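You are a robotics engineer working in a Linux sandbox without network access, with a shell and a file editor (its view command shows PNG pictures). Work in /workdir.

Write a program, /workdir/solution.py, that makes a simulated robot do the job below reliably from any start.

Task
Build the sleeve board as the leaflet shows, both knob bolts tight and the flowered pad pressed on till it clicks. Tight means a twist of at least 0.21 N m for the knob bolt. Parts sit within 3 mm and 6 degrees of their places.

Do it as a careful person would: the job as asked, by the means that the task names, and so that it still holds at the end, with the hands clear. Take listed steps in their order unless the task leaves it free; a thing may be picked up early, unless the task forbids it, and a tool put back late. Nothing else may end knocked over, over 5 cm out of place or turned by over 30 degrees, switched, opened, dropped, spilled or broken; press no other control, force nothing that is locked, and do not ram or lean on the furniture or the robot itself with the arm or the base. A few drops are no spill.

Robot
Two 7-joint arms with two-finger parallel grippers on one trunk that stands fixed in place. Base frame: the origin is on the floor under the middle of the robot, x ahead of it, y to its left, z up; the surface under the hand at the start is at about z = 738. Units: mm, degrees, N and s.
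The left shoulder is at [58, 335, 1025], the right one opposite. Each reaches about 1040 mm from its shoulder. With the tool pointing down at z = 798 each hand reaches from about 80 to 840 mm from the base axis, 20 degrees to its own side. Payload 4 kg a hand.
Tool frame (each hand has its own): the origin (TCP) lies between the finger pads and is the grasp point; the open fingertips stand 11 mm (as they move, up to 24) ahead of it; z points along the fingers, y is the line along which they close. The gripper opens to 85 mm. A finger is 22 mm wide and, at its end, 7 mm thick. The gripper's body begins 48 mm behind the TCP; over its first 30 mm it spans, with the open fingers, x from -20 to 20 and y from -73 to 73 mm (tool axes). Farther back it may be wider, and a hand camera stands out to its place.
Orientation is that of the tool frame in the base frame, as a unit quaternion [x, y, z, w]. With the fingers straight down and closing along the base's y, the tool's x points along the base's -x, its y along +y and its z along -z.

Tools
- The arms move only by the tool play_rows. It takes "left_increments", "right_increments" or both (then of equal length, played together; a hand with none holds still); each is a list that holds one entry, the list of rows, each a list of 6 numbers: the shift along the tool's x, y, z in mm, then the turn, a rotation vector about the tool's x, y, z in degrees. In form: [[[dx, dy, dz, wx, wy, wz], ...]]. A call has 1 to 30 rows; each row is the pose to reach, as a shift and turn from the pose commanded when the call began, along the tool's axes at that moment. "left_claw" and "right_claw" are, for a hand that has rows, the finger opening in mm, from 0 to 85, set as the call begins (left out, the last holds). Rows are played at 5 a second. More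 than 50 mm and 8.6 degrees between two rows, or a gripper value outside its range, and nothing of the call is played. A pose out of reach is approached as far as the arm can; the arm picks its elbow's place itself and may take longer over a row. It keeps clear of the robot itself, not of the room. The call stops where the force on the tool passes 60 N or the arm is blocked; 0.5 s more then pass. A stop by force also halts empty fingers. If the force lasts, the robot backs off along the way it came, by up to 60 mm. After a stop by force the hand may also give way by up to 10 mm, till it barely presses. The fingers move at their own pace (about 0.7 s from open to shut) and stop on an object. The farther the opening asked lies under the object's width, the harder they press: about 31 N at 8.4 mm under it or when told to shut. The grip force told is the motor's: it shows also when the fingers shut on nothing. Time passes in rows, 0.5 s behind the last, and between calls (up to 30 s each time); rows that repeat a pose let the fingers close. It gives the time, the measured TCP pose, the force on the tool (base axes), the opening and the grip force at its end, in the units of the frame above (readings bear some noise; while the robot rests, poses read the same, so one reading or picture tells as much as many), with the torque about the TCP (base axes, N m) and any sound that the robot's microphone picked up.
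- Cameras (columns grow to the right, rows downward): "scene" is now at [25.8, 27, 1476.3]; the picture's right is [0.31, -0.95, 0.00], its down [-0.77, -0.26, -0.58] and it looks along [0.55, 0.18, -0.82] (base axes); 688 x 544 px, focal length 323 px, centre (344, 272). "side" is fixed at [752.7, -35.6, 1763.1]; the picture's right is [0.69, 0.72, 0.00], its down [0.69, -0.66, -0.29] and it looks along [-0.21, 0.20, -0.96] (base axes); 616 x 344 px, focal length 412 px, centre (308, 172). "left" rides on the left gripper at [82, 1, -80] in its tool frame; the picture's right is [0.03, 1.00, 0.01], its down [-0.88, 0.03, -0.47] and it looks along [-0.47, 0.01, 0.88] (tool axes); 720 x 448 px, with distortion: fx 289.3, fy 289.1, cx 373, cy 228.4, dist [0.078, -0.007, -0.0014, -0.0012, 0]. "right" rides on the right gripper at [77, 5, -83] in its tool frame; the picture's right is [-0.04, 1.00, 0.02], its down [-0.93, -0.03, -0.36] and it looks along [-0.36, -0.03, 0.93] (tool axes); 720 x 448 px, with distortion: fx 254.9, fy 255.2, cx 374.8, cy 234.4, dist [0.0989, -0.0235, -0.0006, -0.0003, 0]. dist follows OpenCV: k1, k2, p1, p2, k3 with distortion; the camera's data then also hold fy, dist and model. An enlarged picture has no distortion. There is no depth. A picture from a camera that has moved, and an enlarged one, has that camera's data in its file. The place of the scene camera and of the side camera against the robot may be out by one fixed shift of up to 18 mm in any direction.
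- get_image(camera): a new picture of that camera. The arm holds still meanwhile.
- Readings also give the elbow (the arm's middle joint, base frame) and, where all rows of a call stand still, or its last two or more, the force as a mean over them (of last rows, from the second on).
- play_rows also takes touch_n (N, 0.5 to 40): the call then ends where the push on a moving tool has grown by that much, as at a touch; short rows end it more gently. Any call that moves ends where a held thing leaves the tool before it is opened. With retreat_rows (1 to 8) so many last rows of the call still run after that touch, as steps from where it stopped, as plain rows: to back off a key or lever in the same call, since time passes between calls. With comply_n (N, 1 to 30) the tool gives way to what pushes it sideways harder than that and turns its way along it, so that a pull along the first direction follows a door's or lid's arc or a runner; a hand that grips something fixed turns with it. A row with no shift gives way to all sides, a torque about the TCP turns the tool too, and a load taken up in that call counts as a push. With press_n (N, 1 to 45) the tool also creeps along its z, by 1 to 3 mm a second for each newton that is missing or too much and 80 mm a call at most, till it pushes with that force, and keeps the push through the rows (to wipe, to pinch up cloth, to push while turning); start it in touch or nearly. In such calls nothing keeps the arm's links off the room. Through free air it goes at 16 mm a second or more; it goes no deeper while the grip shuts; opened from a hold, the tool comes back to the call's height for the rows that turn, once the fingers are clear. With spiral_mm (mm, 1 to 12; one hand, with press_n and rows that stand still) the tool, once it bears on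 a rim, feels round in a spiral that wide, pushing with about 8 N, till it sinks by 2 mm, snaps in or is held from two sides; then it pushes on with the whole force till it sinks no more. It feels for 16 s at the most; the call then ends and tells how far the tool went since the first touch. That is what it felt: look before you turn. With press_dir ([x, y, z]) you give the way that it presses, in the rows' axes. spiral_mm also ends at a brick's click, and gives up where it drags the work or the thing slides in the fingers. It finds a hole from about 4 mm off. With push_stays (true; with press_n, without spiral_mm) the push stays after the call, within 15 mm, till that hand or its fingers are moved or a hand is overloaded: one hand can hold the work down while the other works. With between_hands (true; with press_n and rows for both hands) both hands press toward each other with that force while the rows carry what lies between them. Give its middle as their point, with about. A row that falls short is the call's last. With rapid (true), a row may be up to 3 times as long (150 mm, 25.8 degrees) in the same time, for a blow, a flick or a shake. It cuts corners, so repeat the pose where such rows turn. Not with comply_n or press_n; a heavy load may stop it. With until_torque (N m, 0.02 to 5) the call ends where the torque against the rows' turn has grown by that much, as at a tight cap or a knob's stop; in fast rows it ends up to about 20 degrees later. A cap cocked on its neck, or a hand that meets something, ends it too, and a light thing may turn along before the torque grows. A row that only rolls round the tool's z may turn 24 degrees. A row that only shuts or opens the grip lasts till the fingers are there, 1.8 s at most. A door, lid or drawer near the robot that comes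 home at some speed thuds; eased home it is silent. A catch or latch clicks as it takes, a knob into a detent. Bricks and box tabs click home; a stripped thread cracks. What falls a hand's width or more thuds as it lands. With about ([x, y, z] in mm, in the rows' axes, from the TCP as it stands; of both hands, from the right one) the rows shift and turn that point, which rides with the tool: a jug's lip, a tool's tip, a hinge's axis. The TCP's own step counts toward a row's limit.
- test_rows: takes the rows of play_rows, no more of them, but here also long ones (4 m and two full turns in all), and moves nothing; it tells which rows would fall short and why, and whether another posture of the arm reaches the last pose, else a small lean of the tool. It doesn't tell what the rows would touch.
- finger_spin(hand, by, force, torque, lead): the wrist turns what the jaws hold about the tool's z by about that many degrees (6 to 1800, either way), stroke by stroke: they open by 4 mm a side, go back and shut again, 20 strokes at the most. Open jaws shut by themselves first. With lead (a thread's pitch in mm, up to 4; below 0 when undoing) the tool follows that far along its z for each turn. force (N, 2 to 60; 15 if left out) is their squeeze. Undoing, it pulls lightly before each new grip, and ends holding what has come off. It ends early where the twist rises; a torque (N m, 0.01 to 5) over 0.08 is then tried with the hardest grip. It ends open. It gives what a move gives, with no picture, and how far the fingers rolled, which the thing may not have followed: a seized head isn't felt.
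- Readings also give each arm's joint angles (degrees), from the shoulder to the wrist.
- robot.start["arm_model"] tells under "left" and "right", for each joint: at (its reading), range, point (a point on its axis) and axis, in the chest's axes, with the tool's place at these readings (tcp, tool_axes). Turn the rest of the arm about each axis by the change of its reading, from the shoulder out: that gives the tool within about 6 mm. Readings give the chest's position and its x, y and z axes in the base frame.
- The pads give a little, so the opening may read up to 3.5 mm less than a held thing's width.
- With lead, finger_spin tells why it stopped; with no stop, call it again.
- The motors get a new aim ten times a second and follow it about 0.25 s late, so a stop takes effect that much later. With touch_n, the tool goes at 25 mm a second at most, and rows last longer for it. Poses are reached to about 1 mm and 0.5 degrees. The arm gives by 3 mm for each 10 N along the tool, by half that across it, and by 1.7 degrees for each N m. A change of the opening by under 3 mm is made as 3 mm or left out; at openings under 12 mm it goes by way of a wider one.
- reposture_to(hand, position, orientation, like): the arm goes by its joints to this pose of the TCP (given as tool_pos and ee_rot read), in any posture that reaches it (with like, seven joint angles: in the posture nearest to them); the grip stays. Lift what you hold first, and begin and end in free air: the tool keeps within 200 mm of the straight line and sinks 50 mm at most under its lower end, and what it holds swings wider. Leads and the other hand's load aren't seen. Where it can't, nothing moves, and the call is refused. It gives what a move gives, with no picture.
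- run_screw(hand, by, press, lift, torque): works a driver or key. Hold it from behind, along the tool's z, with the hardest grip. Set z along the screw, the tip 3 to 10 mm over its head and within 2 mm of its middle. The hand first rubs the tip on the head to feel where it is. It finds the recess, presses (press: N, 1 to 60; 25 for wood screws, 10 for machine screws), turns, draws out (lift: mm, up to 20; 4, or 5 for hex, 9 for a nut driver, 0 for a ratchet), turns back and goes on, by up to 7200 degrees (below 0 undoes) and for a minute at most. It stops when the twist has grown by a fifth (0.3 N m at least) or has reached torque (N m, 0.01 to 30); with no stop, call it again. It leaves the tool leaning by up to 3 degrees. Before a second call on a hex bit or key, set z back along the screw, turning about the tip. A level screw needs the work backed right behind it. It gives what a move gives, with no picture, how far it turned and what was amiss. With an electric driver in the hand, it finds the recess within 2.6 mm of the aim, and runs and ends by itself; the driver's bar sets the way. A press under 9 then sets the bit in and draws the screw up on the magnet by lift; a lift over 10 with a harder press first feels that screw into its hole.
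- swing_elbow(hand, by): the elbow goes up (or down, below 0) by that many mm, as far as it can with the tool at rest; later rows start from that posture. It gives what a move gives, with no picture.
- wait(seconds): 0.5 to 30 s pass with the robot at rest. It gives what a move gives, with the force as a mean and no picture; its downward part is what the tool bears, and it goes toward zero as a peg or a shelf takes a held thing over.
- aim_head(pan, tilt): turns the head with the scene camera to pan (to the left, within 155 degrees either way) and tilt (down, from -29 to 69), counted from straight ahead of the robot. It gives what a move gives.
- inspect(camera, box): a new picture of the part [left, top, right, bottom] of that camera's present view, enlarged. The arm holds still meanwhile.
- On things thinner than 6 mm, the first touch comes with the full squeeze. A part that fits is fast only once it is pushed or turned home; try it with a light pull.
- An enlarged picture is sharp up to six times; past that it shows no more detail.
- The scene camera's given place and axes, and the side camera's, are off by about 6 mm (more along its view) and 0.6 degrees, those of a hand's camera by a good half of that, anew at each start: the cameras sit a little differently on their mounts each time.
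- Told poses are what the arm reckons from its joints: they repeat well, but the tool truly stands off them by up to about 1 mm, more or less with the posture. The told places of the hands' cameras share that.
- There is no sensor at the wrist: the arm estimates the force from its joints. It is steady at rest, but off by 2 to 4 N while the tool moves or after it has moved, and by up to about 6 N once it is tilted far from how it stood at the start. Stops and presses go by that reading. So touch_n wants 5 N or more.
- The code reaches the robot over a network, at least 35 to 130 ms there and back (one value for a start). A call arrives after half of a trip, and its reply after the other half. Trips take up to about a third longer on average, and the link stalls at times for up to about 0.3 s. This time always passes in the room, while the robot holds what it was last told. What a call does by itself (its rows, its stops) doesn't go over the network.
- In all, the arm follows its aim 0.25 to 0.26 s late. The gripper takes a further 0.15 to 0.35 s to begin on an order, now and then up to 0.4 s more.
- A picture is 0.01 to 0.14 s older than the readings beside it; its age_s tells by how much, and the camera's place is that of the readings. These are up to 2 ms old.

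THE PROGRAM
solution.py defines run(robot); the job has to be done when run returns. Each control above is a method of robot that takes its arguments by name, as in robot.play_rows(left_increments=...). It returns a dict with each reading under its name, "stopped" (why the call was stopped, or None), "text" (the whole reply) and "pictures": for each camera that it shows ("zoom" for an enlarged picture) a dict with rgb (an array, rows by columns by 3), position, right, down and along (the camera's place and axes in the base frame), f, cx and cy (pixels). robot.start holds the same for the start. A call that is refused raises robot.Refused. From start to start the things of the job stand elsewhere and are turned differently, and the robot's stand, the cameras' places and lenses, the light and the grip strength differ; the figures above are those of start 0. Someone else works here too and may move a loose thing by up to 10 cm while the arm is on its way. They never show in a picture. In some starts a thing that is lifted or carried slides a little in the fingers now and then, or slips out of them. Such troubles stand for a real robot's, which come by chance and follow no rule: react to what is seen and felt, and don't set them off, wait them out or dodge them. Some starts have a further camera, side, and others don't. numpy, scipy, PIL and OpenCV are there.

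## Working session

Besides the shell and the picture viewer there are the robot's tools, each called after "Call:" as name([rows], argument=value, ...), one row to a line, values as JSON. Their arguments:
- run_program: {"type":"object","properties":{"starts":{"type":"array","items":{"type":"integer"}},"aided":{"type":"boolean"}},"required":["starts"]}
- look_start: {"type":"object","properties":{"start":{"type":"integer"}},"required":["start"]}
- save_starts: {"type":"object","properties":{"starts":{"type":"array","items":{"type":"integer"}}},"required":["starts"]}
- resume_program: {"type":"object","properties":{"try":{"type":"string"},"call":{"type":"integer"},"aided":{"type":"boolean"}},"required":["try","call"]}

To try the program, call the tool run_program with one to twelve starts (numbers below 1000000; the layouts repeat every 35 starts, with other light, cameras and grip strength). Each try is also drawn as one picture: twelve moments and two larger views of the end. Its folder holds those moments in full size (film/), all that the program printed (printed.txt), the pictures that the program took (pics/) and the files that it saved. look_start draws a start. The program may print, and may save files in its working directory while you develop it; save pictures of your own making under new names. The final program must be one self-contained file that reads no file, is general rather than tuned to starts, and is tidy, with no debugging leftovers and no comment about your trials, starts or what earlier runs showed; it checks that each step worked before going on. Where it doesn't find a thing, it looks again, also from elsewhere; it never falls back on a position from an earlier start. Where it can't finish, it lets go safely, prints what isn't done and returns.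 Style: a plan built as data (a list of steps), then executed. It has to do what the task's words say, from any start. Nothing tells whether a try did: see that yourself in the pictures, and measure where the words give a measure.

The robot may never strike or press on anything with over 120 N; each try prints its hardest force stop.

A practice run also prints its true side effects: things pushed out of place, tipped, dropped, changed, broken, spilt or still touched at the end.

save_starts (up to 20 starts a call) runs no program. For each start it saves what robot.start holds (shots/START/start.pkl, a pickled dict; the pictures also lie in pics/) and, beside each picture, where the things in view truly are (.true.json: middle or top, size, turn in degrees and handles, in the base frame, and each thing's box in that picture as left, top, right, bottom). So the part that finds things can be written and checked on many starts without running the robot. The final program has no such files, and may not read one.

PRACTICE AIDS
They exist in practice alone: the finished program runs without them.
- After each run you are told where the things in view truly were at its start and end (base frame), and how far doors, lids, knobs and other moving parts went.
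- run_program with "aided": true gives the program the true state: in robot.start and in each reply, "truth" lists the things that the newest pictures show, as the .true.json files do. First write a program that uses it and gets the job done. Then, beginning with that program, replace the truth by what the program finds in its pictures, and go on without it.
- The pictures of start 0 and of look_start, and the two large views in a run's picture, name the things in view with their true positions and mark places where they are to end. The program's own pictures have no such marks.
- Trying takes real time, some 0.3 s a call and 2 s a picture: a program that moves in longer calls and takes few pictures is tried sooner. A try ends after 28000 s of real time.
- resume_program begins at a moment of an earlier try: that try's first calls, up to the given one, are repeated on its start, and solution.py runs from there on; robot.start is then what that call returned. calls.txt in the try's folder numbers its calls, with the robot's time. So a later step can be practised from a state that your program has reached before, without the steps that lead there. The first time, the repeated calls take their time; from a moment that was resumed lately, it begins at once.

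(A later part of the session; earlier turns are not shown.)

```bash
cd /workdir && cat src/30_fit.py src/40_robot.py
```

```text
# ---------------------------------------------------------------- fitting models to pictures

TABLE_GUESS = 738.0   # its height, before it is measured
EDGE = 0.02   # change of log colour per pixel from which an edge counts fully
OPPONENTS = np.array([[1 / 3, 1 / 3, 1 / 3], [1, 0, -1], [-0.5, 1, -0.5]])   # brightness, redness, greenness


def told_pose(picture):
    u, _, vt = np.linalg.svd(np.c_[picture["right"], picture["down"], picture["along"]])
    return pose(u @ vt, picture["position"])


def sample(image, pixels):
    """The image at pixels (..., 2), interpolated; zero outside."""
    count = pixels.size // 2
    grid = np.resize(pixels.astype(np.float32), (count // 512 + 1, 512, 2))
    found = cv2.remap(image, grid, None, cv2.INTER_LINEAR).reshape(grid.size // 2, -1)
    return found[:count].reshape(*pixels.shape[:-1], found.shape[1])


def along_loop(loop, step, most):
    """Evenly spaced points on a closed line, and its directions there."""
    sides = np.roll(loop, -1, axis=0) - loop
    run = np.r_[0, np.cumsum(norm(sides))]
    count = int(np.clip(run[-1] / step, 10, most))
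    along = (np.arange(count) + 0.5) * run[-1] / count
    side = np.searchsorted(run, along) - 1
    return np.array([loop[side] + unit(sides[side]) * (along - run[side])[:, None], unit(sides[side])])


class View:
    """A picture without distortion, and the pose of its camera, good to about `slack` mm."""

    def __init__(self, picture, correction, slack, hands):
        self.rgb, self.f = picture["rgb"], picture["f"]
        self.middle = np.array([picture["cx"], picture["cy"]]) - 0.5
        self.size = np.array(self.rgb.shape[1::-1])
        self.told = told_pose(picture)
        self.pose = self.told @ correction
        self.slack, self.hands, self.table_colour = slack, hands, None
        smooth = cv2.GaussianBlur(self.rgb.astype(np.float32), (0, 0), 1.0)
        self.colour = cv2.transform(np.log(smooth + 25), OPPONENTS)
        noise = np.median(np.abs(np.diff(self.colour[::7, :, 0])))
        if noise > 0.0025:
            self.colour = cv2.GaussianBlur(self.colour, (0, 0), min(np.sqrt(noise / 0.002 - 1), 1.2))
        xx = yy = xy = 0
        for channel in range(3):
            dx, dy = (cv2.Sobel(self.colour[..., channel], cv2.CV_32F, *order, scale=1 / 8) for order in ((1, 0), (0, 1)))
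            xx, yy, xy = xx + dx * dx, yy + dy * dy, xy + dx * dy
        self.directions = np.dstack([xx - yy, 2 * xy]) / (xx + yy + EDGE ** 2)[..., None]
        self.grain = float(np.clip(3.5 * np.percentile(norm(self.directions[::7, ::7]), 40), 0.06, 0.25))

    @property
    def eye(self):
        return self.pose[:3, 3]

    def learn_table_colour(self, spots, others=()):
        """Takes the most common colour at these spots for that of the table."""
        spots = spots[self.shows(spots, others)]
        if len(spots) < 10:
            raise Trouble("the table is not in view")
        colours = sample(self.colour, self.project(spots[::len(spots) // 600 + 1]))
        alike = norm((colours[:, None] - colours) * (0.5, 1, 1)) < 0.05
        self.table_colour = colours[alike[alike.sum(1).argmax()]].mean(0)

    def project(self, points):
        local = (points - self.eye) @ self.pose[:3, :3]
        return local[..., :2] / np.maximum(local[..., 2:], 5) * self.f + self.middle

    def pixel_size(self, point):
        return max((point - self.eye) @ self.pose[:3, 2], 60) / self.f

    def shows(self, points, others=()):
        """Which points lie in the picture with no hand or other thing in front of them."""
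        pixels = self.project(points)
        shown = np.all((pixels > 4) & (pixels < self.size - 5), axis=1)
        for thing in (*self.hands, *others):
            if shown.any():
                shown[shown] = ~thing.hides(self.eye, points[shown], -0.6 if thing.kind == "hand" else 0.7)
        return shown

    def contour(self, thing, others=(), spacing=4, most=300):
        """Points on the thing's visible edges, and the edges' directions there."""
        loops = [thing.point(ring) for ring in thing.shape.rings]
        for solid in thing.shape.solids:
            if solid.drawn:
                corners = thing.point(solid.corners)
                hull = cv2.convexHull(self.project(corners).astype(np.float32), returnPoints=False)
                loops.append(corners[hull[:, 0]])
        step = spacing * self.pixel_size(thing.centre)
        points, tangents = np.hstack([along_loop(loop, step, most) for loop in loops])
        shown = self.shows(points, [thing, *(other for other in others if other is not thing)])
        return points[shown], tangents[shown]

    def normals(self, points, tangents):
        along = unit(self.project(points + 0.1 * tangents) - self.project(points))
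        return np.stack([along[..., 1], -along[..., 0]], axis=-1)

    def agreement(self, points, tangents, blur):
        """From -1 to 1 for each point: whether the picture has an edge there that runs its way."""
        field, pixels = self.directions, self.project(points)
        if blur > 1:
            low = np.clip(pixels.reshape(-1, 2).min(0) - 3 * blur, 0, self.size - 9).astype(int)
            high = np.clip(pixels.reshape(-1, 2).max(0) + 3 * blur, low + 9, self.size).astype(int)
            field = cv2.GaussianBlur(field[low[1]:high[1], low[0]:high[0]], (0, 0), blur)
            field, pixels = field * np.float32(np.hypot(1, blur / 2.5)), pixels - low
        nx, ny = np.moveaxis(self.normals(points, tangents), -1, 0)
        seen = sample(field, pixels)
        return np.clip(seen[..., 0] * (nx * nx - ny * ny) + seen[..., 1] * 2 * nx * ny, -1, 1)

    def discount(self, thing, others):
        """Takes the edges of a known thing out of further searches."""
        for pixel in self.project(self.contour(thing, others, 1.5, 900)[0]).round().astype(int):
            cv2.circle(self.directions, pixel.tolist(), 3, (0, 0), -1)

    def nearest_edges(self, points, tangents, reach):
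        """Searches across the contour: the normals, the edges' offsets in pixels, and their weights."""
        pixels, normals = self.project(points), self.normals(points, tangents)
        steps = np.arange(-np.ceil(reach) - 1, np.ceil(reach) + 1.1, 0.5)
        line = np.clip(pixels[:, None] + normals[:, None] * steps[:, None], 0, self.size - 1)
        profile = sample(self.colour, line)
        slope = norm(profile[:, 2:] - profile[:, :-2])
        before, here, after = slope[:, :-2], slope[:, 1:-1], slope[:, 2:]
        steps = steps[2:-2]
        merit = (here >= before) * (here >= after) * np.sqrt(here) * np.exp(-0.7 * (steps / reach) ** 2)
        best = np.arange(len(points)), merit.argmax(1)
        bend = np.minimum(before[best] - 2 * here[best] + after[best], -1e-9)
        offsets = steps[best[1]] + np.clip(0.25 * (before[best] - after[best]) / bend, -0.5, 0.5)
        return normals, offsets, (merit[best] > 0) * np.clip(1.4 * here[best] / EDGE - 0.25, 0, 1)


def match(thing, views, others=()):
    """The share of the thing's visible contour that the pictures bear out."""
    found = []
    for view in views:
        points, tangents = view.contour(thing, others, most=70)
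        if len(points):
            near = max(1.2, thing.shape.softness / view.pixel_size(thing.centre))
            offsets = view.nearest_edges(points, tangents, 2 * near)[1]
            found.extend((np.abs(offsets) < near) & (view.agreement(points, tangents, 0) > view.grain))
    return float(np.mean(found)) if len(found) > 12 else 0.0


def best_pose(thing, views, poses, tolerance, others=()):
    """Sets the thing to that of several nearby poses whose edges agree best with the pictures."""
    poses = np.array(poses)
    moves = poses @ inverse(thing.pose)
    scores = []
    for view in views:
        points, tangents = view.contour(thing, others, 8, 70)
        if len(points) > 5:
            turns = moves[:, :3, :3].transpose(0, 2, 1)
            blur = 0.6 * tolerance / view.pixel_size(thing.centre)
            scores.append(view.agreement(points @ turns + moves[:, None, :3, 3], tangents @ turns, blur).mean(1))
    if not scores:
        return 0.0
    scores = np.mean(scores, axis=0)
    thing.pose = poses[scores.argmax()]
    return float(scores.max())


def search(thing, views, reach, turn, others=(), axes=np.eye(3), pivot=None):
    """A search over shifts along the first two `axes` and turns about the third, coarse to fine."""
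    a, b, c = axes
    while True:
        step = reach / 4
        turn_step = max(np.degrees(step / thing.shape.radius), turn / 6)
        about = thing.centre if pivot is None else pivot
        turns = [turned(thing.pose, c * angle, about) for angle in spread(turn, turn_step)]
        poses = [shifted(T, a * i + b * j) for T in turns for i in spread(reach, step) for j in spread(reach, step)]
        score = best_pose(thing, views, poses, step, others)
        if step < 0.7:
            return score
        reach, turn = 1.5 * step, min(turn, 1.5 * turn_step)


@dataclass
class Body:
    """Things that move as one in a fit, and how freely: along and about `axes`, round `pivot`."""
    things: list
    shift: tuple
    turn: tuple
    axes: np.ndarray = None
    pivot: np.ndarray = None


def fit(bodies, views, others=(), reaches=(1.5, 1.0, 0.6, 0.4, 0.3), scale=0.0, mount=(0.0, 0.0), slack=1.0):
    """Moves the bodies till their contours lie on the pictures' edges.

    Each view may move by `slack` times its own. `scale` frees the size of the things, `mount` the seat
    (mm, degrees) of the one camera that took all the views. `reaches` is how far edges are
    sought in each round.
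    """
    freedom = np.concatenate([np.r_[body.shift, np.radians(body.turn)] for body in bodies]
                             + [slack * view.slack * np.repeat((1, 0.001), 3) for view in views]
                             + [[mount[0]] * 3, [np.radians(mount[1])] * 3, [scale]])
    first_view = 6 * len(bodies)
    others = list({*others, *(thing for body in bodies for thing in body.things)})
    axes = [np.eye(3) if body.axes is None else body.axes for body in bodies]
    total = np.zeros(len(freedom))
    for reach in reaches:
        pivots = [body.things[0].centre if body.pivot is None else body.pivot for body in bodies]
        rows, misses, trust, widths = [], [], [], []
        for (v, view), (b, body) in itertools.product(enumerate(views), enumerate(bodies)):
            for thing in body.things:
                points, tangents = view.contour(thing, others)
                if not len(points):
                    continue
                pixels = max(reach / view.pixel_size(points.mean(0)), 1.5 + reach)
                normals, offsets, weights = view.nearest_edges(points, tangents, pixels)
                local = apply(inverse(view.pose), points)
                slant = (normals * local[:, :2]).sum(1) / local[:, 2]
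                in_camera = np.c_[normals, -slant] * view.f / local[:, 2:]
                pull, lever = in_camera @ view.pose[:3, :3].T, points - pivots[b]
                row = np.zeros((len(points), len(freedom)))
                row[:, 6 * b:6 * b + 6] = np.c_[pull @ axes[b], np.cross(lever, pull) @ axes[b]]
                row[:, -7:] = np.c_[-in_camera, -np.cross(local, in_camera), (pull * lever).sum(1)]
                row[:, first_view + 6 * v:first_view + 6 * v + 6] = row[:, -7:-1]
                rows.append(row * freedom)
                misses.append(offsets)
                trust.append(weights)
                widths.append(np.full(len(points), 0.45 * pixels))
        if not rows:
            return
        rows, misses, trust, widths = map(np.concatenate, (rows, misses, trust, widths))
        step = np.zeros(len(freedom))
        for leniency in (2.0, 1.4, 1.0, 1.0):
            weights = trust / (1 + ((misses - rows @ step) / (leniency * widths)) ** 2) ** 2
            step = np.linalg.solve(rows.T @ (rows * weights[:, None]) + np.eye(len(step)),
                                   rows.T @ (weights * misses) - total)
        total += step
        step = step * freedom
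        for b, body in enumerate(bodies):
            shift, turn = axes[b] @ step[6 * b:6 * b + 3], axes[b] @ np.degrees(step[6 * b + 3:6 * b + 6])
            for thing in body.things:
                growth = step[-1] * (thing.pose[:3, 3] - pivots[b])
                thing.pose = shifted(turned(thing.pose, turn, pivots[b]), shift + growth)
                thing.scale *= 1 + step[-1]
        for v, view in enumerate(views):
            move = step[first_view + 6 * v:first_view + 6 * v + 6] + step[-7:-1]
            view.pose = view.pose @ pose(rot(np.degrees(move[3:])), move[:3])


def register(thing, view, reach, others):
    """A copy of the thing, shifted and sized so that it matches one view."""
    copies = [Thing(thing.kind, thing.shape, shifted(thing.pose, (thing.pose[:3, 3] - thing.centre) * growth * (1, 1, 0)),
                    thing.scale * (1 + growth)) for growth in spread(0.09, 0.03)]
    copy = max(copies, key=lambda copy: search(copy, [view], reach, 3, others))
    fit([Body([copy], (5, 5, 0), (0.4, 0.4, 2))], [view], others, (4, 2.5, 1.5, 1, 0.5), scale=0.03, slack=0)
    return copy
# ---------------------------------------------------------------- the robot

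class Camera:
    def __init__(self, rig, name, arm=None):
        self.rig, self.name, self.arm = rig, name, arm
        self.correction = np.eye(4)
        self.read_seat()

    def read_seat(self):
        picture = self.rig.call("get_image", camera=self.name)["pictures"][self.name]
        self.seat = inverse(self.carrier) @ told_pose(picture)
        self.f, self.middle = picture["f"], np.array([picture["cx"], picture["cy"]])
        self.size = np.array(picture["rgb"].shape[1::-1], float)

    @property
    def carrier(self):
        return self.arm.tool if self.arm else np.eye(4)

    @property
    def pose(self):
        return self.carrier @ self.seat @ self.correction

    def pixels(self, points):
        local = apply(inverse(self.pose), points)
        return local[..., :2] / np.maximum(local[..., 2:], 5) * self.f + self.middle

    def hands(self):
        return [arm.body(with_camera=arm is not self.arm) for arm in self.rig.arms]

    def sees(self, points):
        pixels = self.pixels(points)
        shown = np.all((pixels > 0.03 * self.size) & (pixels < 0.97 * self.size), axis=1)
        for hand in self.hands():
            shown &= ~hand.hides(self.pose[:3, 3], points, 0)
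        return shown.mean() > 0.1

    def enlarge(self, corner, size):
        box = [float(v) for v in (*corner, *(corner + size))]
        return self.rig.call("inspect", camera=self.name, box=box)["pictures"]["zoom"]

    def view(self, picture, distance=600.0):
        return View(picture, self.correction, np.hypot(0.2, (distance / 600) ** 2) if self.arm else 0.7, self.hands())

    def frame(self, points, tiles=(1, 1)):
        """The corner and the tile size of a part of the picture that holds the points."""
        pixels = np.clip(self.pixels(points), 0, self.size)
        share = np.clip((np.ptp(pixels, axis=0) / self.size / tiles).max(), 1 / 6, 1 / max(tiles))
        whole = self.size * share * tiles
        return np.clip((pixels.min(0) + pixels.max(0) - whole) / 2, 0, self.size - whole + 1e-9), self.size * share

    def look(self, points=None, margin=0.0):
        """A view of the points and so much round them; without points, of everything."""
        if points is None:
            return self.view(self.enlarge(np.zeros(2), self.size))
        around = np.vstack([np.atleast_2d(points) + margin * side for side in (X, -X, Y, -Y, Z, -Z)])
        return self.view(self.enlarge(*self.frame(around)), norm(around.mean(0) - self.pose[:3, 3]))

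    def mosaic(self, points, tiles=(3, 2)):
        """One sharp view of a wide area, put together from enlargements of equal exposure."""
        corner, size = self.frame(points, tiles)
        whole = self.enlarge(np.zeros(2), self.size)
        parts = [self.enlarge(corner + size * (i, j), size) for j in range(tiles[1]) for i in range(tiles[0])]
        height, width = parts[0]["rgb"].shape[:2]
        mosaic = {**parts[0], "rgb": np.zeros((height * tiles[1], width * tiles[0], 3), np.uint8)}

        def warped(image, source, target):
            zoom = target["f"] / source["f"]
            shift = [target[c] - 0.5 - zoom * (source[c] - 0.5) for c in ("cx", "cy")]
            return cv2.warpAffine(image, np.c_[np.eye(2) * zoom, shift], target["rgb"].shape[1::-1])

        mosaic["rgb"] = warped(whole["rgb"], whole, mosaic)
        for part in parts:
            model = warped(whole["rgb"], whole, part)
            wanted, given = (cv2.blur(np.float32(image * (model > 0)), (91, 91)) + 1 for image in (model, part["rgb"]))
            tile = np.clip(part["rgb"] * wanted / given + 0.5, 0, 255).astype(np.uint8)
            inside = warped(np.pad(np.full((height - 2, width - 2), 255, np.uint8), 1), part, mosaic) == 255
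            mosaic["rgb"][inside] = warped(tile, part, mosaic)[inside]
        return self.view(mosaic)


class Arm:
    WRIST = 309.6                                # from the wrist's centre to the tool's origin
    UPPER, FORE, REACH = 421.0, 314.5, 728.0
    JOINT_GIVE = np.array([0.5] * 4 + [2.0] * 3) * 1e-6    # radians for each N mm
    TOOL_GIVE = np.diag([0.15, 0.15, 0.3])       # mm for each N, in the tool's axes
    BALK = 3.0                                   # the strain that counts for a pose like one that was not reached
    NEUTRAL = np.array([0.0, 25, 0, 90, 0, 65, 0])

    def __init__(self, rig, name):
        self.rig, self.name = rig, name
        self.side = 1 if name == "left" else -1
        model = rig.robot.start["arm_model"][name]
        chest = np.array(rig.state["chest position"])
        self.zero, self.limits = np.array(model["at"]), np.array(model["range"])
        self.points, self.axes = model["point"] + chest, unit(model["axis"])
        self.zero_tool = pose(Rotation.from_matrix(np.transpose(model["tool_axes"])).as_matrix(), model["tcp"] + chest)
        self.shoulder = np.r_[self.points[0, :2], self.points[1, 2]]
        self.camera = Camera(rig, name, self)
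        self.held = None
        self.grip = self.taken_at = None         # the held thing in the tool frame; the tool as it took it
        self.balked = []                         # poses that it set out for and did not get to
        gaze = -57 * self.side
        self.watch = pose(downward(gaze + 180, swing(-Z, 0.65 * towards(gaze) - Z)), (280, 560 * self.side, 1080))
        self.watch_joints = self.follow(between(self.forward(self.NEUTRAL)[0], self.watch, 40, 8), self.NEUTRAL)

    def read(self, what):
        return np.array(self.rig.state[f"{self.name}_{what}"], float)

    @property
    def tool(self):
        return pose(Rotation.from_quat(self.read("ee_rot")).as_matrix(), self.read("tool_pos"))

    @property
    def joints(self):
        return self.read("joint angles")

    @property
    def force(self):
        return self.read("ft_force")

    @property
    def opening(self):
        return float(np.clip(self.read("opening"), 0, 85))

    def outside(self, opening):
        return hand_points(round(opening), tuple(self.camera.seat[:3, 3].round()))

    def body(self, with_camera=True):
        """The hand and the arm's links, as far as they may stand in a camera's way."""
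        boxes = hand_boxes(self.opening, self.camera.seat[:3, 3])[:None if with_camera else -1]
        joints = [-self.WRIST * Z, *apply(inverse(self.tool), [self.read("elbow"), self.shoulder])]
        ball = 62 * unit(box(*[(-1, 0, 1)] * 3))
        links = [np.vstack([a + ball, b + ball]) for a, b in zip(joints, joints[1:])]
        return Thing("hand", Shape([Solid(corners) for corners in [box(*ranges) for ranges in boxes] + links]), self.tool)

    def forward(self, joints):
        """The tool's pose and the Jacobian at these joint angles."""
        R, p, points, axes = np.eye(3), np.zeros(3), [], []
        for point, axis, angle in zip(self.points, self.axes, joints - self.zero):
            points.append(R @ point + p)
            axes.append(R @ axis)
            R = R @ rot(axis * angle)
            p = points[-1] - R @ point
        tool = pose(R, p) @ self.zero_tool
        return tool, np.c_[np.cross(axes, tool[:3, 3] - points), axes].T

    def follow(self, poses, joints):
        """The joint angles with which the arm would end a way, or None if it cannot go it."""
        joints = joints.copy()
        weight = np.array([1, 1, 1, 300, 300, 300])
        for goal in poses:
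            before = joints.copy()
            for _ in range(8):
                tool, jacobian = self.forward(joints)
                miss = np.r_[goal[:3, 3] - tool[:3, 3], np.radians(rotvec(goal @ inverse(tool)))] * weight
                if norm(miss) < 1:
                    break
                jacobian *= weight[:, None]
                joints += np.degrees(jacobian.T @ np.linalg.solve(jacobian @ jacobian.T + 100 * np.eye(6), miss))
            room = np.minimum(joints - self.limits[:, 0], self.limits[:, 1] - joints)
            room_before = np.minimum(before - self.limits[:, 0], self.limits[:, 1] - before)
            if norm(miss) >= 1 or np.any((room < 5) & (room < room_before - 0.1)) or np.abs(joints - before).max() > 35:
                return None
        return joints

    def to_wrist(self, tools):
        return tools[..., :3, 3] - self.WRIST * tools[..., :3, 2] - self.shoulder

    def strain(self, tools):
        """For each pose: 0 if it is easily reached with the elbow up, 1 at the edge of what can be."""
        span, line = norm(self.to_wrist(tools)), unit(self.to_wrist(tools))
        bend = np.arccos(np.clip((span ** 2 + self.FORE ** 2 - self.UPPER ** 2) / (2 * span * self.FORE), -1, 1))
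        forearm = line * np.cos(bend)[:, None] - unit(Z - line * line[:, 2:]) * np.sin(bend)[:, None]
        kink = np.degrees(np.arccos(np.clip((forearm * tools[:, :3, 2]).sum(1), -1, 1)))
        twist = np.abs(wrap(heading(tools[:, :3, 1].T) + 90 - heading(line.T)))
        before_chest = (290 - span * line[:, 0]) / 130 * (line[:, 1] * self.side < 0)
        strains = np.array([(span - 660) / (self.REACH - 660), (350 - span) / 70, (kink - 92) / 18,
                            (twist - 110) / 50, before_chest])
        balks = sum((norm((tools - T)[:, :2, 3]) < 60) & (norm((tools - T)[:, :3, 0]) < 0.45) for T in self.balked)
        return np.where(strains.max(0) > 1, np.inf, (np.maximum(strains, 0) ** 2).sum(0)) + self.BALK * balks

    def within_reach(self, tool, reach=REACH, nearest=0):
        """The pose, shifted on its level till the wrist is from `nearest` to `reach` off the shoulder."""
        line = self.to_wrist(tool)
        low, high = np.sqrt(np.maximum(np.square([nearest, reach]) - line[2] ** 2, 0))
        return shifted(tool, (np.clip(norm(line[:2]), low, high) - norm(line[:2])) * unit(line * (1, 1, 0)))

    def give(self):
        """How far the tool yields to a force on it: a matrix of mm for each N."""
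        tool, jacobian = self.forward(self.joints)
        return (jacobian[:3] * self.JOINT_GIVE) @ jacobian[:3].T + tool[:3, :3] @ self.TOOL_GIVE @ tool[:3, :3].T

    def play(self, poses, opening=None, **options):
        """Takes the tool through the poses; returns why it was stopped, or None."""
        if opening is not None:
            options[f"{self.name}_claw"] = float(np.clip(opening, 0, 85))
        for first in range(0, len(poses), 21):
            goals = poses[first:first + 21]
            steps = [inverse(self.tool) @ goal for goal in goals]
            rows = [[float(v) for v in (*step[:3, 3], *rotvec(step))] for step in steps]
            stopped = self.rig.call("play_rows", **{f"{self.name}_increments": [rows]}, **options)["stopped"]
            if self.held:
                self.held.pose = self.tool @ self.grip
                if "left the tool" in (stopped or "") or self.opening < 1:
                    lost, self.held = self.held, None
                    raise Trouble(f"the {lost.kind} slipped out of the fingers")
            if stopped:
                return stopped
            if len(goals) > 5 and apart(self.tool, goals[-1]) > 20:
                self.balked.append(poses[-1])
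                raise Trouble(f"the {self.name} arm could not follow its way")
        return None

    def line_to(self, goal, stride=15.0, **options):
        return self.play(between(self.tool, goal, stride, stride / 4), **options)

    def shift(self, by, stride=15.0, **options):
        return self.line_to(shifted(self.tool, by), stride, **options)

    def rise(self, height, stride=10.0):
        way = between(self.tool, shifted(self.tool, Z * height), stride, 8)
        self.play([self.within_reach(T) for T in way])

    def back_off(self, height):
        """Rises till the load is off and the tool has truly come up by this much."""
        goal = self.tool[2, 3] + height
        for _ in range(6):
            if self.tool[2, 3] < goal:
                self.rise(1.2)

    def centre_on(self, goal, within=0.3, point=(0, 0, 0), tries=7):
        """Trims the place of a point of the tool; the joints move in small steps, so it takes some tries."""
        for attempt in range(tries):
            miss = apply(goal, point) - apply(self.tool, point)
            if norm(miss * (1, 1, 0.5)) < within * (1 + attempt / tries):
                break
            self.shift(0.7 * miss)

    def set_fingers(self, opening):
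        self.play([self.tool], opening)

    def free_elbow(self):
        """Swings the elbow up if it has drifted in towards the head."""
        if norm(self.read("elbow")[:2]) < 200:
            self.rig.call("swing_elbow", hand=self.name, by=120)

    def reposture(self, goal, like):
        self.rig.call("reposture_to", hand=self.name, position=goal[:3, 3].tolist(), like=like.tolist(),
                      orientation=Rotation.from_matrix(goal[:3, :3]).as_quat().tolist())
        if self.held:
            self.held.pose = self.tool @ self.grip


def between(start, goal, stride, turn, long_way=False):
    """Poses from `start` (left out) to `goal`, on a straight line."""
    (yaw, lean), (goal_yaw, goal_lean) = yaw_and_lean(start), yaw_and_lean(goal)
    sweep = wrap(goal_yaw - yaw)
    sweep -= 360 * np.sign(sweep) * long_way
    way = goal[:3, 3] - start[:3, 3]
    count = int(max(norm(way) / stride, (abs(sweep) + norm(goal_lean - lean)) / turn)) + 1
    return [pose(downward(yaw + sweep * t, lean + (goal_lean - lean) * t), start[:3, 3] + way * t)
            for t in np.arange(1, count + 1) / count]


class Rig:
    """The robot with its latest readings."""

    def __init__(self, robot):
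        self.robot, self.state, self.sounds = robot, robot.start, []
        self.left, self.right = self.arms = Arm(self, "left"), Arm(self, "right")
        self.head = Camera(self, "scene")
        self.gazes = itertools.cycle(((4, 55), (16, 51), (-9, 58)))

    def call(self, control, **arguments):
        try:
            reply = getattr(self.robot, control)(**arguments)
        except self.robot.Refused as refusal:
            raise Trouble(f"{control} was refused: {refusal}") from refusal
        if "left_tool_pos" in reply:
            self.state = reply
        if reply.get("heard"):
            self.sounds.append(str(reply["heard"]))
        return reply

    def other(self, arm):
        return self.right if arm is self.left else self.left

    def nearest(self, point):
        return min(self.arms, key=lambda arm: norm(point - arm.shoulder))

    def face_table(self):
        """Turns the head to the table, a little differently each time."""
        pan, tilt = next(self.gazes)
        self.call("aim_head", pan=pan, tilt=tilt)
        self.head.read_seat()
```

```bash
cd /workdir && cat src/50_bench.py src/60_grasp.py
```

```text
# ---------------------------------------------------------------- what is where, and ways between

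class Bench:
    """The table and the things on it, as far as they are known."""

    def __init__(self, rig):
        self.rig = rig
        self.level, self.scale = TABLE_GUESS, 0.96     # first guesses; both are measured
        self.edges = None                        # of the table top, as lines
        self.things = []
        self.plank = None
        self.seated = {}                         # the parts that sit on the plank, by their seats
        self.grasps_tried = []                   # tool poses; a second try should differ from them
        self.mistaken = []                       # places where a thing was believed to be, and was not

    @property
    def built(self):
        return [self.plank, *self.seated.values()] if self.plank else []

    def loose(self, *kinds):
        return [thing for thing in self.things if thing.kind in kinds and thing not in self.built]

    def besides(self, *things):
        return [other for other in self.things if other not in things]

    @property
    def deck(self):
        """The uppermost of the parts that carry others."""
        return [part for part in self.built if part.kind in ("plank", "riser", "board")][-1]

    def on_work(self, x, z):
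        """A pose on the middle line of the work, at a nominal height over the table."""
        return flat(*self.deck.point(X * x)[:2], self.level + z * self.scale, heading(self.deck.pose[:3, 0]))

    def move_work(self, part, to):
        """Takes note that the work has moved as a whole, this part of it to that pose."""
        move = to @ inverse(part.pose)
        for member in self.built:
            member.pose = move @ member.pose

    def inland(self, points):
        """How far each point is from the table's edge, negative beyond it."""
        return -(points[..., :2] @ self.edges[:, :2].T + self.edges[:, 2]).max(-1)

    def room(self, points, margins=0.0, but=(), table=True):
        """The least distance of the points from the table and from the things, up to 60 mm."""
        margins = np.broadcast_to(margins, len(points))
        least = min(60.0, (points[:, 2] - self.level - margins).min()) if table else 60.0
        for thing in self.things:
            near = norm(points - thing.centre) < thing.shape.radius + least + margins
            if thing not in but and near.any():
                least = min(least, (thing.distance(points[near]) - margins[near]).min())
        return least

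    def hand_room(self, arm, tool, opening, but=()):
        points, margins = arm.outside(opening)
        return self.room(apply(tool, points), margins, but)

    def room_on_way(self, arm, tool, opening, other_arm):
        room = self.hand_room(arm, tool, opening, [arm.held])
        room = min(room, other_arm.distance(apply(tool, arm.outside(opening)[0][::7])).min())
        if arm.held:
            room = min(room, self.room(arm.held.at(tool @ arm.grip).point(arm.held.shape.cloud[::3]), but=[arm.held]))
        return room

    def ways(self, arm, goal):
        """Ways to the goal, the low ones first: straight, then up, across and down."""
        start = arm.tool
        stride, turn = (24, 6) if arm.held else (42, 8)
        spans = norm(arm.to_wrist(np.array([start, goal])))
        for nearer, long_way, height in itertools.product((0, 130), (False, True), (0, 110, 150, 200, 260, 340)):
            stops = [start, *(shifted(T, Z * max(self.level + height - T[2, 3], 0) - X * nearer * (T[0, 3] > 480))
                              for T in (start, goal)), goal]
            way = [T for i in range(3) for T in between(stops[i], stops[i + 1], stride, turn, long_way and i == 1)]
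            way = [arm.within_reach(T, max(715, *spans), min(340, *spans)) for T in way]
            yield [T for a, b in zip([start, *way], way) for T in between(a, b, 46, 8.3)]

    def way_to(self, arm, goal, opening):
        """The first way that has ample room away from its ends, else the roomiest that is free."""
        other_arm, ends = self.rig.other(arm).body(), np.array([arm.tool[:3, 3], goal[:3, 3]])
        at_ends = min(25, *(self.room_on_way(arm, T, opening, other_arm) - 2 for T in (arm.tool, goal)))
        best, least_lack = None, np.inf
        for way in self.ways(arm, goal):
            rooms = np.array([self.room_on_way(arm, T, opening, other_arm) for T in way])
            ample = [min(25 if arm.held else 45, at_ends + 0.15 * norm(ends - T[:3, 3]).min()) for T in way]
            lack = (ample - rooms).max()
            if lack < least_lack - 2 and rooms.min() > min(at_ends, 8) and arm.follow(way, arm.joints) is not None:
                best, least_lack = way, lack
            if least_lack < 2:
                break
        return best

    def travel(self, arm, goal, opening=None):
        widest = max(arm.opening, opening or 0)
        way = self.way_to(arm, goal, widest)
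        if not way:
            self.rest(arm, anew=True)
            way = self.way_to(arm, goal, widest)
        if not way or arm.play(way, opening):
            arm.balked.append(goal)
            raise Trouble(f"the {arm.name} arm was stopped" if way else f"the {arm.name} arm finds no free way")
        arm.free_elbow()

    def rest(self, arm, anew=False):
        """Takes the hand to the side, from where its camera overlooks the table."""
        if apart(arm.tool, arm.watch) > 10:
            way = self.way_to(arm, arm.watch, arm.opening)
            if way:
                arm.play(way)
            else:
                arm.rise(max(arm.watch[2, 3] - arm.tool[2, 3], 0), 25)
        if apart(arm.tool, arm.watch) > 30 or np.abs(arm.joints - arm.watch_joints).max() > (8 if anew else 25):
            arm.reposture(arm.watch, arm.watch_joints)


# ---------------------------------------------------------------- choosing a hand and a grasp

@dataclass
class Grasp:
    tool: np.ndarray       # where the tool takes the thing
    grip: np.ndarray       # the thing's pose in the tool frame
    width: float
    cost: float


@dataclass
class Transfer:
    arm: Arm
    grasp: Grasp
    opening: float         # of the fingers as they come down
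    goal: np.ndarray       # the thing's pose where it is let go
    cost: float


def pinch(point, yaw, pitch, roll, sink, width):
    """The tool pose whose pads close on `point` and reach `sink` below it."""
    cos, sin = np.cos(np.radians(pitch)), max(abs(np.sin(np.radians(pitch))), 1e-6)
    chord = min(22 / cos, sink / (sin * cos))
    ahead = 1 if pitch >= 0 else -1
    lowest = np.array([-ahead * (chord / 2 - sink * sin / cos), 0, sink])
    R = rot(Y * pitch)
    return pose(downward(yaw) @ rot(X * roll), point) @ pose(R, lowest - R @ (-11 * ahead, 0, fingertip(width)))


def grasps(thing, makeshift=False):
    """The ways to take a thing as it lies, each with a cost for how unsure it is.

    Makeshift grasps are good enough to move the thing on the table, not to fit it.
    """
    def grasp(held, local, yaw, pitch, sink, width, cost, roll=0):
        """Yaw and pitch count in the thing's frame; for a lying rod, from its heading."""
        frame = held.pose
        if held.kind in ("dowel", "bolt") and held.lies:
            frame = flat(0, 0, 0, heading(-held.pose[:3, 2]))
        point = apply(inverse(frame), held.point(local))
        tool = frame @ pinch(point, yaw, pitch, roll, sink * thing.scale, width * thing.scale)
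        return Grasp(tool, inverse(tool) @ held.pose, width * thing.scale, cost)

    all_round = range(0, 360, 15)
    if thing.kind == "washer":
        for yaw, pitch in itertools.product(all_round, spread(30, 7.5)):
            yield grasp(thing, Z * 1.5, yaw, pitch, 4 + min(abs(pitch) / 7, 3), 24, abs(pitch) / 15)
        for yaw, off in itertools.product(all_round, spread(5, 5)):
            yield grasp(thing, Z * 1.5 + off * towards(yaw), yaw, 0, 2.2, 24, 1 + abs(off) / 6)
    elif thing.kind == "dowel" and not thing.lies:
        for yaw, pitch in itertools.product(all_round, spread(45, 15)):
            yield grasp(thing, Z * 30, yaw, pitch, 12, 12, (pitch / 40) ** 2)
        for yaw, pitch in itertools.product(all_round, spread(30, 15)):     # for one that stands close by something
            yield grasp(thing, Z * 36, yaw, pitch, 4 + abs(pitch) / 8, 12, 1.2 + (pitch / 40) ** 2)
            for off in (-5, 5):
                yield grasp(thing, Z * 30 + off * towards(yaw), yaw, pitch, 9, 12, 0.8 + (pitch / 40) ** 2)
    elif thing.kind == "dowel":
        upended = thing.at(thing.pose @ pose(rot(X * 180), Z * DOWEL_H * thing.scale))
        for held, pitch, z, sink in itertools.product((thing, upended), spread(60, 15), (28, 33), (4.7, 8)):
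            cost = (pitch / 60) ** 2 + ((held.tilt - pitch) / 60) ** 2 + (z - 28) / 20 + (8 - sink) / 10
            yield grasp(held, (0, 0, z), 0, pitch, sink, 12, cost)
            yield grasp(held, (0, 0, z), 180, -pitch, sink, 12, cost + 0.5)
        for pitch, off, way in itertools.product(spread(45, 15), spread(8, 8), (1, -1) if makeshift else ()):
            beside = thing.local(thing.centre + off * unit(np.cross(Z, thing.pose[:3, 2])))
            cost = 1 + abs(off) / 8 + (pitch / 60) ** 2
            yield grasp(thing, beside, 90 * way, pitch, 4, DOWEL_H, cost, way * (thing.tilt - 90))
    elif thing.kind == "bolt" and not thing.lies:
        for yaw, pitch in itertools.product(all_round, (-45, -30)):
            yield grasp(thing, KNOB, yaw, pitch, 11, 29, 0)
    elif thing.kind == "bolt" and thing.tilt > 140:     # on its knob; if upright, it may be laid down to any side
        for yaw, pitch in itertools.product(all_round if thing.tilt > 172 else [0], (35, 45, 55, 65)):
            held = thing.at(turned(thing.pose, Z * yaw, thing.point(Z * 25)))
            yield grasp(held, Z * 25, 0, pitch, 8, 5.7, ((pitch - 45) / 30) ** 2)
    elif thing.kind == "bolt":
        pitches = range(70, round(thing.tilt) - 146 if makeshift else -1, -10)     # the hand stays off the shaft
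        for pitch, sink, off in itertools.product(pitches, (11, 7), (0, 5)):
            cost = (pitch / 80 if makeshift else (pitch - 45) / 25) ** 2 + (11 - sink) / 8 + off / 8
            yield grasp(thing, KNOB - Z * off, 0, pitch, sink, 29, cost)
            yield grasp(thing, KNOB - Z * off, 180, -pitch, sink, 29, cost + (0.2 if makeshift else 3))
        crown = thing.local(thing.point(KNOB) + Z * 9)
        for pitch, way in itertools.product(spread(60, 15), (1, -1) if makeshift else ()):
            yield grasp(thing, crown, 90 * way, pitch, 3.5, KNOB_H, 0.8 + (pitch / 80) ** 2, way * (thing.tilt - 90))
            for z in (66, 40, 15) if -50 < pitch < 20 and abs(thing.tilt - 90) < 40 else ():
                cost = 1 + (pitch / 80) ** 2 + (66 - z) / 40
                yield grasp(thing, Z * z, 90 - 90 * way, way * pitch, 2.4 + z / 40, 5.7, cost)
    elif thing.kind == "riser" and abs(thing.pose[2, 1]) > 0.7:     # on its side
        up = np.sign(thing.pose[2, 1])
        for way, pitch, off in itertools.product((1, -1), (-55, -45, -35, 35, 45, 55), spread(30, 30)):
            local = 67 + off, 8 * up, RISER_H / 2
            yield grasp(thing, local, 90 - 90 * way, pitch, 13, RISER_H - 0.8, abs(off) / 60, -90 * up * way)
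    else:
        middle, z, sink, width, taper = {"riser": (67, 48, 13, 43.6, 0), "board": (133, 10, 8, 60.7, 0.094),
                                         "pad": (200, 9, 7, 53.7, 0.095)}[thing.kind]
        offs = spread(30, 15) + [-90, -60, 60, 85, 105] * (makeshift and thing.kind == "pad")
        for yaw, pitch, off, roll in itertools.product((0, 180), spread(45, 15), offs, spread(8, 4)):
            cost = (pitch / 40) ** 2 + min((off / 25) ** 2, 1.2 + abs(off) / 80) + abs(roll) / 3
            yield grasp(thing, (middle + off, 0, z), yaw, pitch, sink - 0.55 * abs(roll), width - taper * off, cost, roll)
        if makeshift and thing.kind == "board":
            for yaw, pitch in itertools.product(all_round, (15, 30, 45)):
                yield grasp(thing, (STUDS[0], 0, BOARD_H + 3), yaw, pitch, 2.2, 7.5, 3 + (pitch / 40) ** 2)


def spun(goal, thing_pose, tilt=0.0, turns=range(0, 360, 15)):
    """The thing on the goal's origin with its axis at this tilt, in these turns about the vertical."""
    axis = thing_pose[:3, 2]
    wanted = Z * np.cos(np.radians(tilt)) + towards(heading(axis)) * np.sin(np.radians(tilt))
    R = rot(swing(axis, wanted)) @ thing_pose[:3, :3]
    return [pose(rot(Z * yaw) @ R, goal[:3, 3]) for yaw in turns]


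def laid_level(thing, ground, most_turn=180):
    """The thing as it would rest on level ground of that height, or as near to that as a turn brings it."""
    tilt = max({"bolt": LYING_BOLT, "dowel": 90}.get(thing.kind, 0) * thing.lies, thing.tilt - most_turn)
    level = thing.at(spun(thing.pose, thing.pose, tilt, [0])[0])
    if thing.kind == "riser" and thing.tilt > 45:     # once toppled, it gets upright by way of standing on end
        length = thing.pose[:3, 0]
        level.pose = turned(thing.pose, swing(length, Z if length[2] > -0.3 else -Z), thing.centre)
    level.pose[:3, 3] += thing.centre - level.centre
    level.pose[2, 3] += ground - level.point(thing.shape.cloud)[:, 2].min()
    return level


def best_transfer(bench, thing, goals, makeshift=False):
    """The surest way for one hand to take the thing to one of goals(its pose), or None."""
    def crowding(room):
        return np.inf if room < 0.8 else max(0.0, 1 - room / 5) ** 2

    def picking(arm, grasp):
        tool = shifted(grasp.tool, Z * 2.5 * (thing.kind == "washer"))
        shut = min(bench.hand_room(arm, shifted(tool, Z * z), grasp.width, [thing]) for z in (0, 30, 60))
        options = [(crowding(min(shut, bench.hand_room(arm, tool, grasp.width + gap, [thing]))) + extra,
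                    grasp.width + gap) for gap, extra in ((18, 0), (12, 0.15), (7, 0.5)) if shut > 0]
        return min(options, default=(np.inf, 0))

    rooms = {}

    def placing(arm, tool, width):
        key = arm.name, round(width), (tool * (20, 20, 20, 0.5)).round().astype(int).tobytes()
        if key not in rooms:
            raised = shifted(tool, Z * 4)
            rooms[key] = min(bench.hand_room(arm, raised, width + gap, [thing]) for gap in (0, 14))
        return crowding(rooms[key])

    choices = list(grasps(thing, makeshift))
    tools = np.array([grasp.tool for grasp in choices])
    for tried in bench.grasps_tried:
        for i in np.flatnonzero(norm((tools - tried)[:, :3, 3]) < 25):
            choices[i].cost += max(0, 1 - apart(tools[i], tried) / 60)
    ranked = [(strain + grasp.cost + 0.1 * norm(grasp.tool[:3, 0] - arm.tool[:3, 0]), arm, grasp)
              for arm in bench.rig.arms for grasp, strain in zip(choices, arm.strain(tools))]
    best = Transfer(None, None, 0, None, np.inf)
    for cost, arm, grasp in sorted(ranked, key=lambda entry: entry[0]):
        if cost >= best.cost:
            break
        ends = np.array(goals(grasp.tool @ grasp.grip))
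        end_tools = ends @ inverse(grasp.grip)
        strains = np.maximum(arm.strain(end_tools), arm.strain(pose(p=Z * 30) @ end_tools))
        if cost + strains.min() >= best.cost:
            continue
        crowded, opening = picking(arm, grasp)
        for i in strains.argsort():
            total = cost + crowded + strains[i]
            if total < best.cost:
                total += placing(arm, end_tools[i], grasp.width)
                total += 0.05 * norm(end_tools[i, :3, 0] - grasp.tool[:3, 0])
            if total < best.cost:
                best = Transfer(arm, grasp, opening, ends[i], total)
    return best if best.arm else None


def stopover(bench, thing, goals, limit=np.inf):
    """Goals on the bare table from which the thing gets to its place at a cost under `limit`, or None."""
    def laid(thing_pose, most_turn=65):
        """The thing set down on the origin, heading along x."""
        level = laid_level(thing.at(thing_pose), 0.5, most_turn)
        return flat(0, 0, 0, -heading(level.pose[:3, 2 * level.lies])) @ shifted(level.pose, -level.centre * (1, 1, 0))

    spots = box(range(280, 800, 30), range(-450, 600, 30), [bench.level])
    spots = spots[[bench.inland(spot) > 45 and bench.room(spot[None] + Z * 17, but=[thing]) > 16 for spot in spots]]
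    turns = np.array([flat(0, 0, 0, yaw) for yaw in range(0, 360, 15)])
    places = (np.array([pose(p=spot) for spot in spots])[:, None] @ turns).reshape(-1, 4, 4)
    poses = places @ laid(thing.pose, 180)
    costs = 0.5 * np.maximum(0, 1 - np.repeat(bench.inland(spots), len(turns)) / 100)
    onward, hither = [np.full(len(poses), np.inf)], [np.full(len(poses), np.inf)]
    for arm in bench.rig.arms:
        for grasp in grasps(thing.at(poses[0])):
            if grasp.cost < 1.5:
                end = arm.strain(np.array(goals(grasp.tool @ grasp.grip)) @ inverse(grasp.grip)).min()
                onward.append(grasp.cost + end + arm.strain(poses @ inverse(grasp.grip)))
        usable = [(grasp.cost + arm.strain(grasp.tool[None])[0], grasp) for grasp in grasps(thing, True)]
        for cost, grasp in sorted(usable, key=lambda entry: entry[0])[:40]:
            hither.append(cost + arm.strain(places @ (laid(grasp.tool @ grasp.grip) @ inverse(grasp.grip))))
    costs += np.min(onward, axis=0) + np.min(hither, axis=0) + norm(poses[:, :3, 3] - thing.pose[:3, 3]) / 2000
    start, best, trials = thing.pose, (np.inf, None), 0
    for i in costs.argsort()[:np.isfinite(costs).sum()]:
        points = thing.at(poses[i]).point(thing.shape.cloud[::5])
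        if costs[i] + 0.8 > best[0] or trials > 40:
            break
        if bench.inland(points).min() < 15 or bench.room(points, but=[thing], table=False) < 18:
            continue

        def there(thing_pose, i=i):
            goal = places[i] @ laid(thing_pose)
            return spun(goal, thing_pose) if thing.shape.is_round and not thing.lies else [goal]

        trials += 1
        first = best_transfer(bench, thing, there, True)
        thing.pose = poses[i]
        second = first and best_transfer(bench, thing, goals)
        thing.pose = start
        if second and second.cost < limit and first.cost + second.cost < best[0]:
            best = first.cost + second.cost, there
    return best[1]
```

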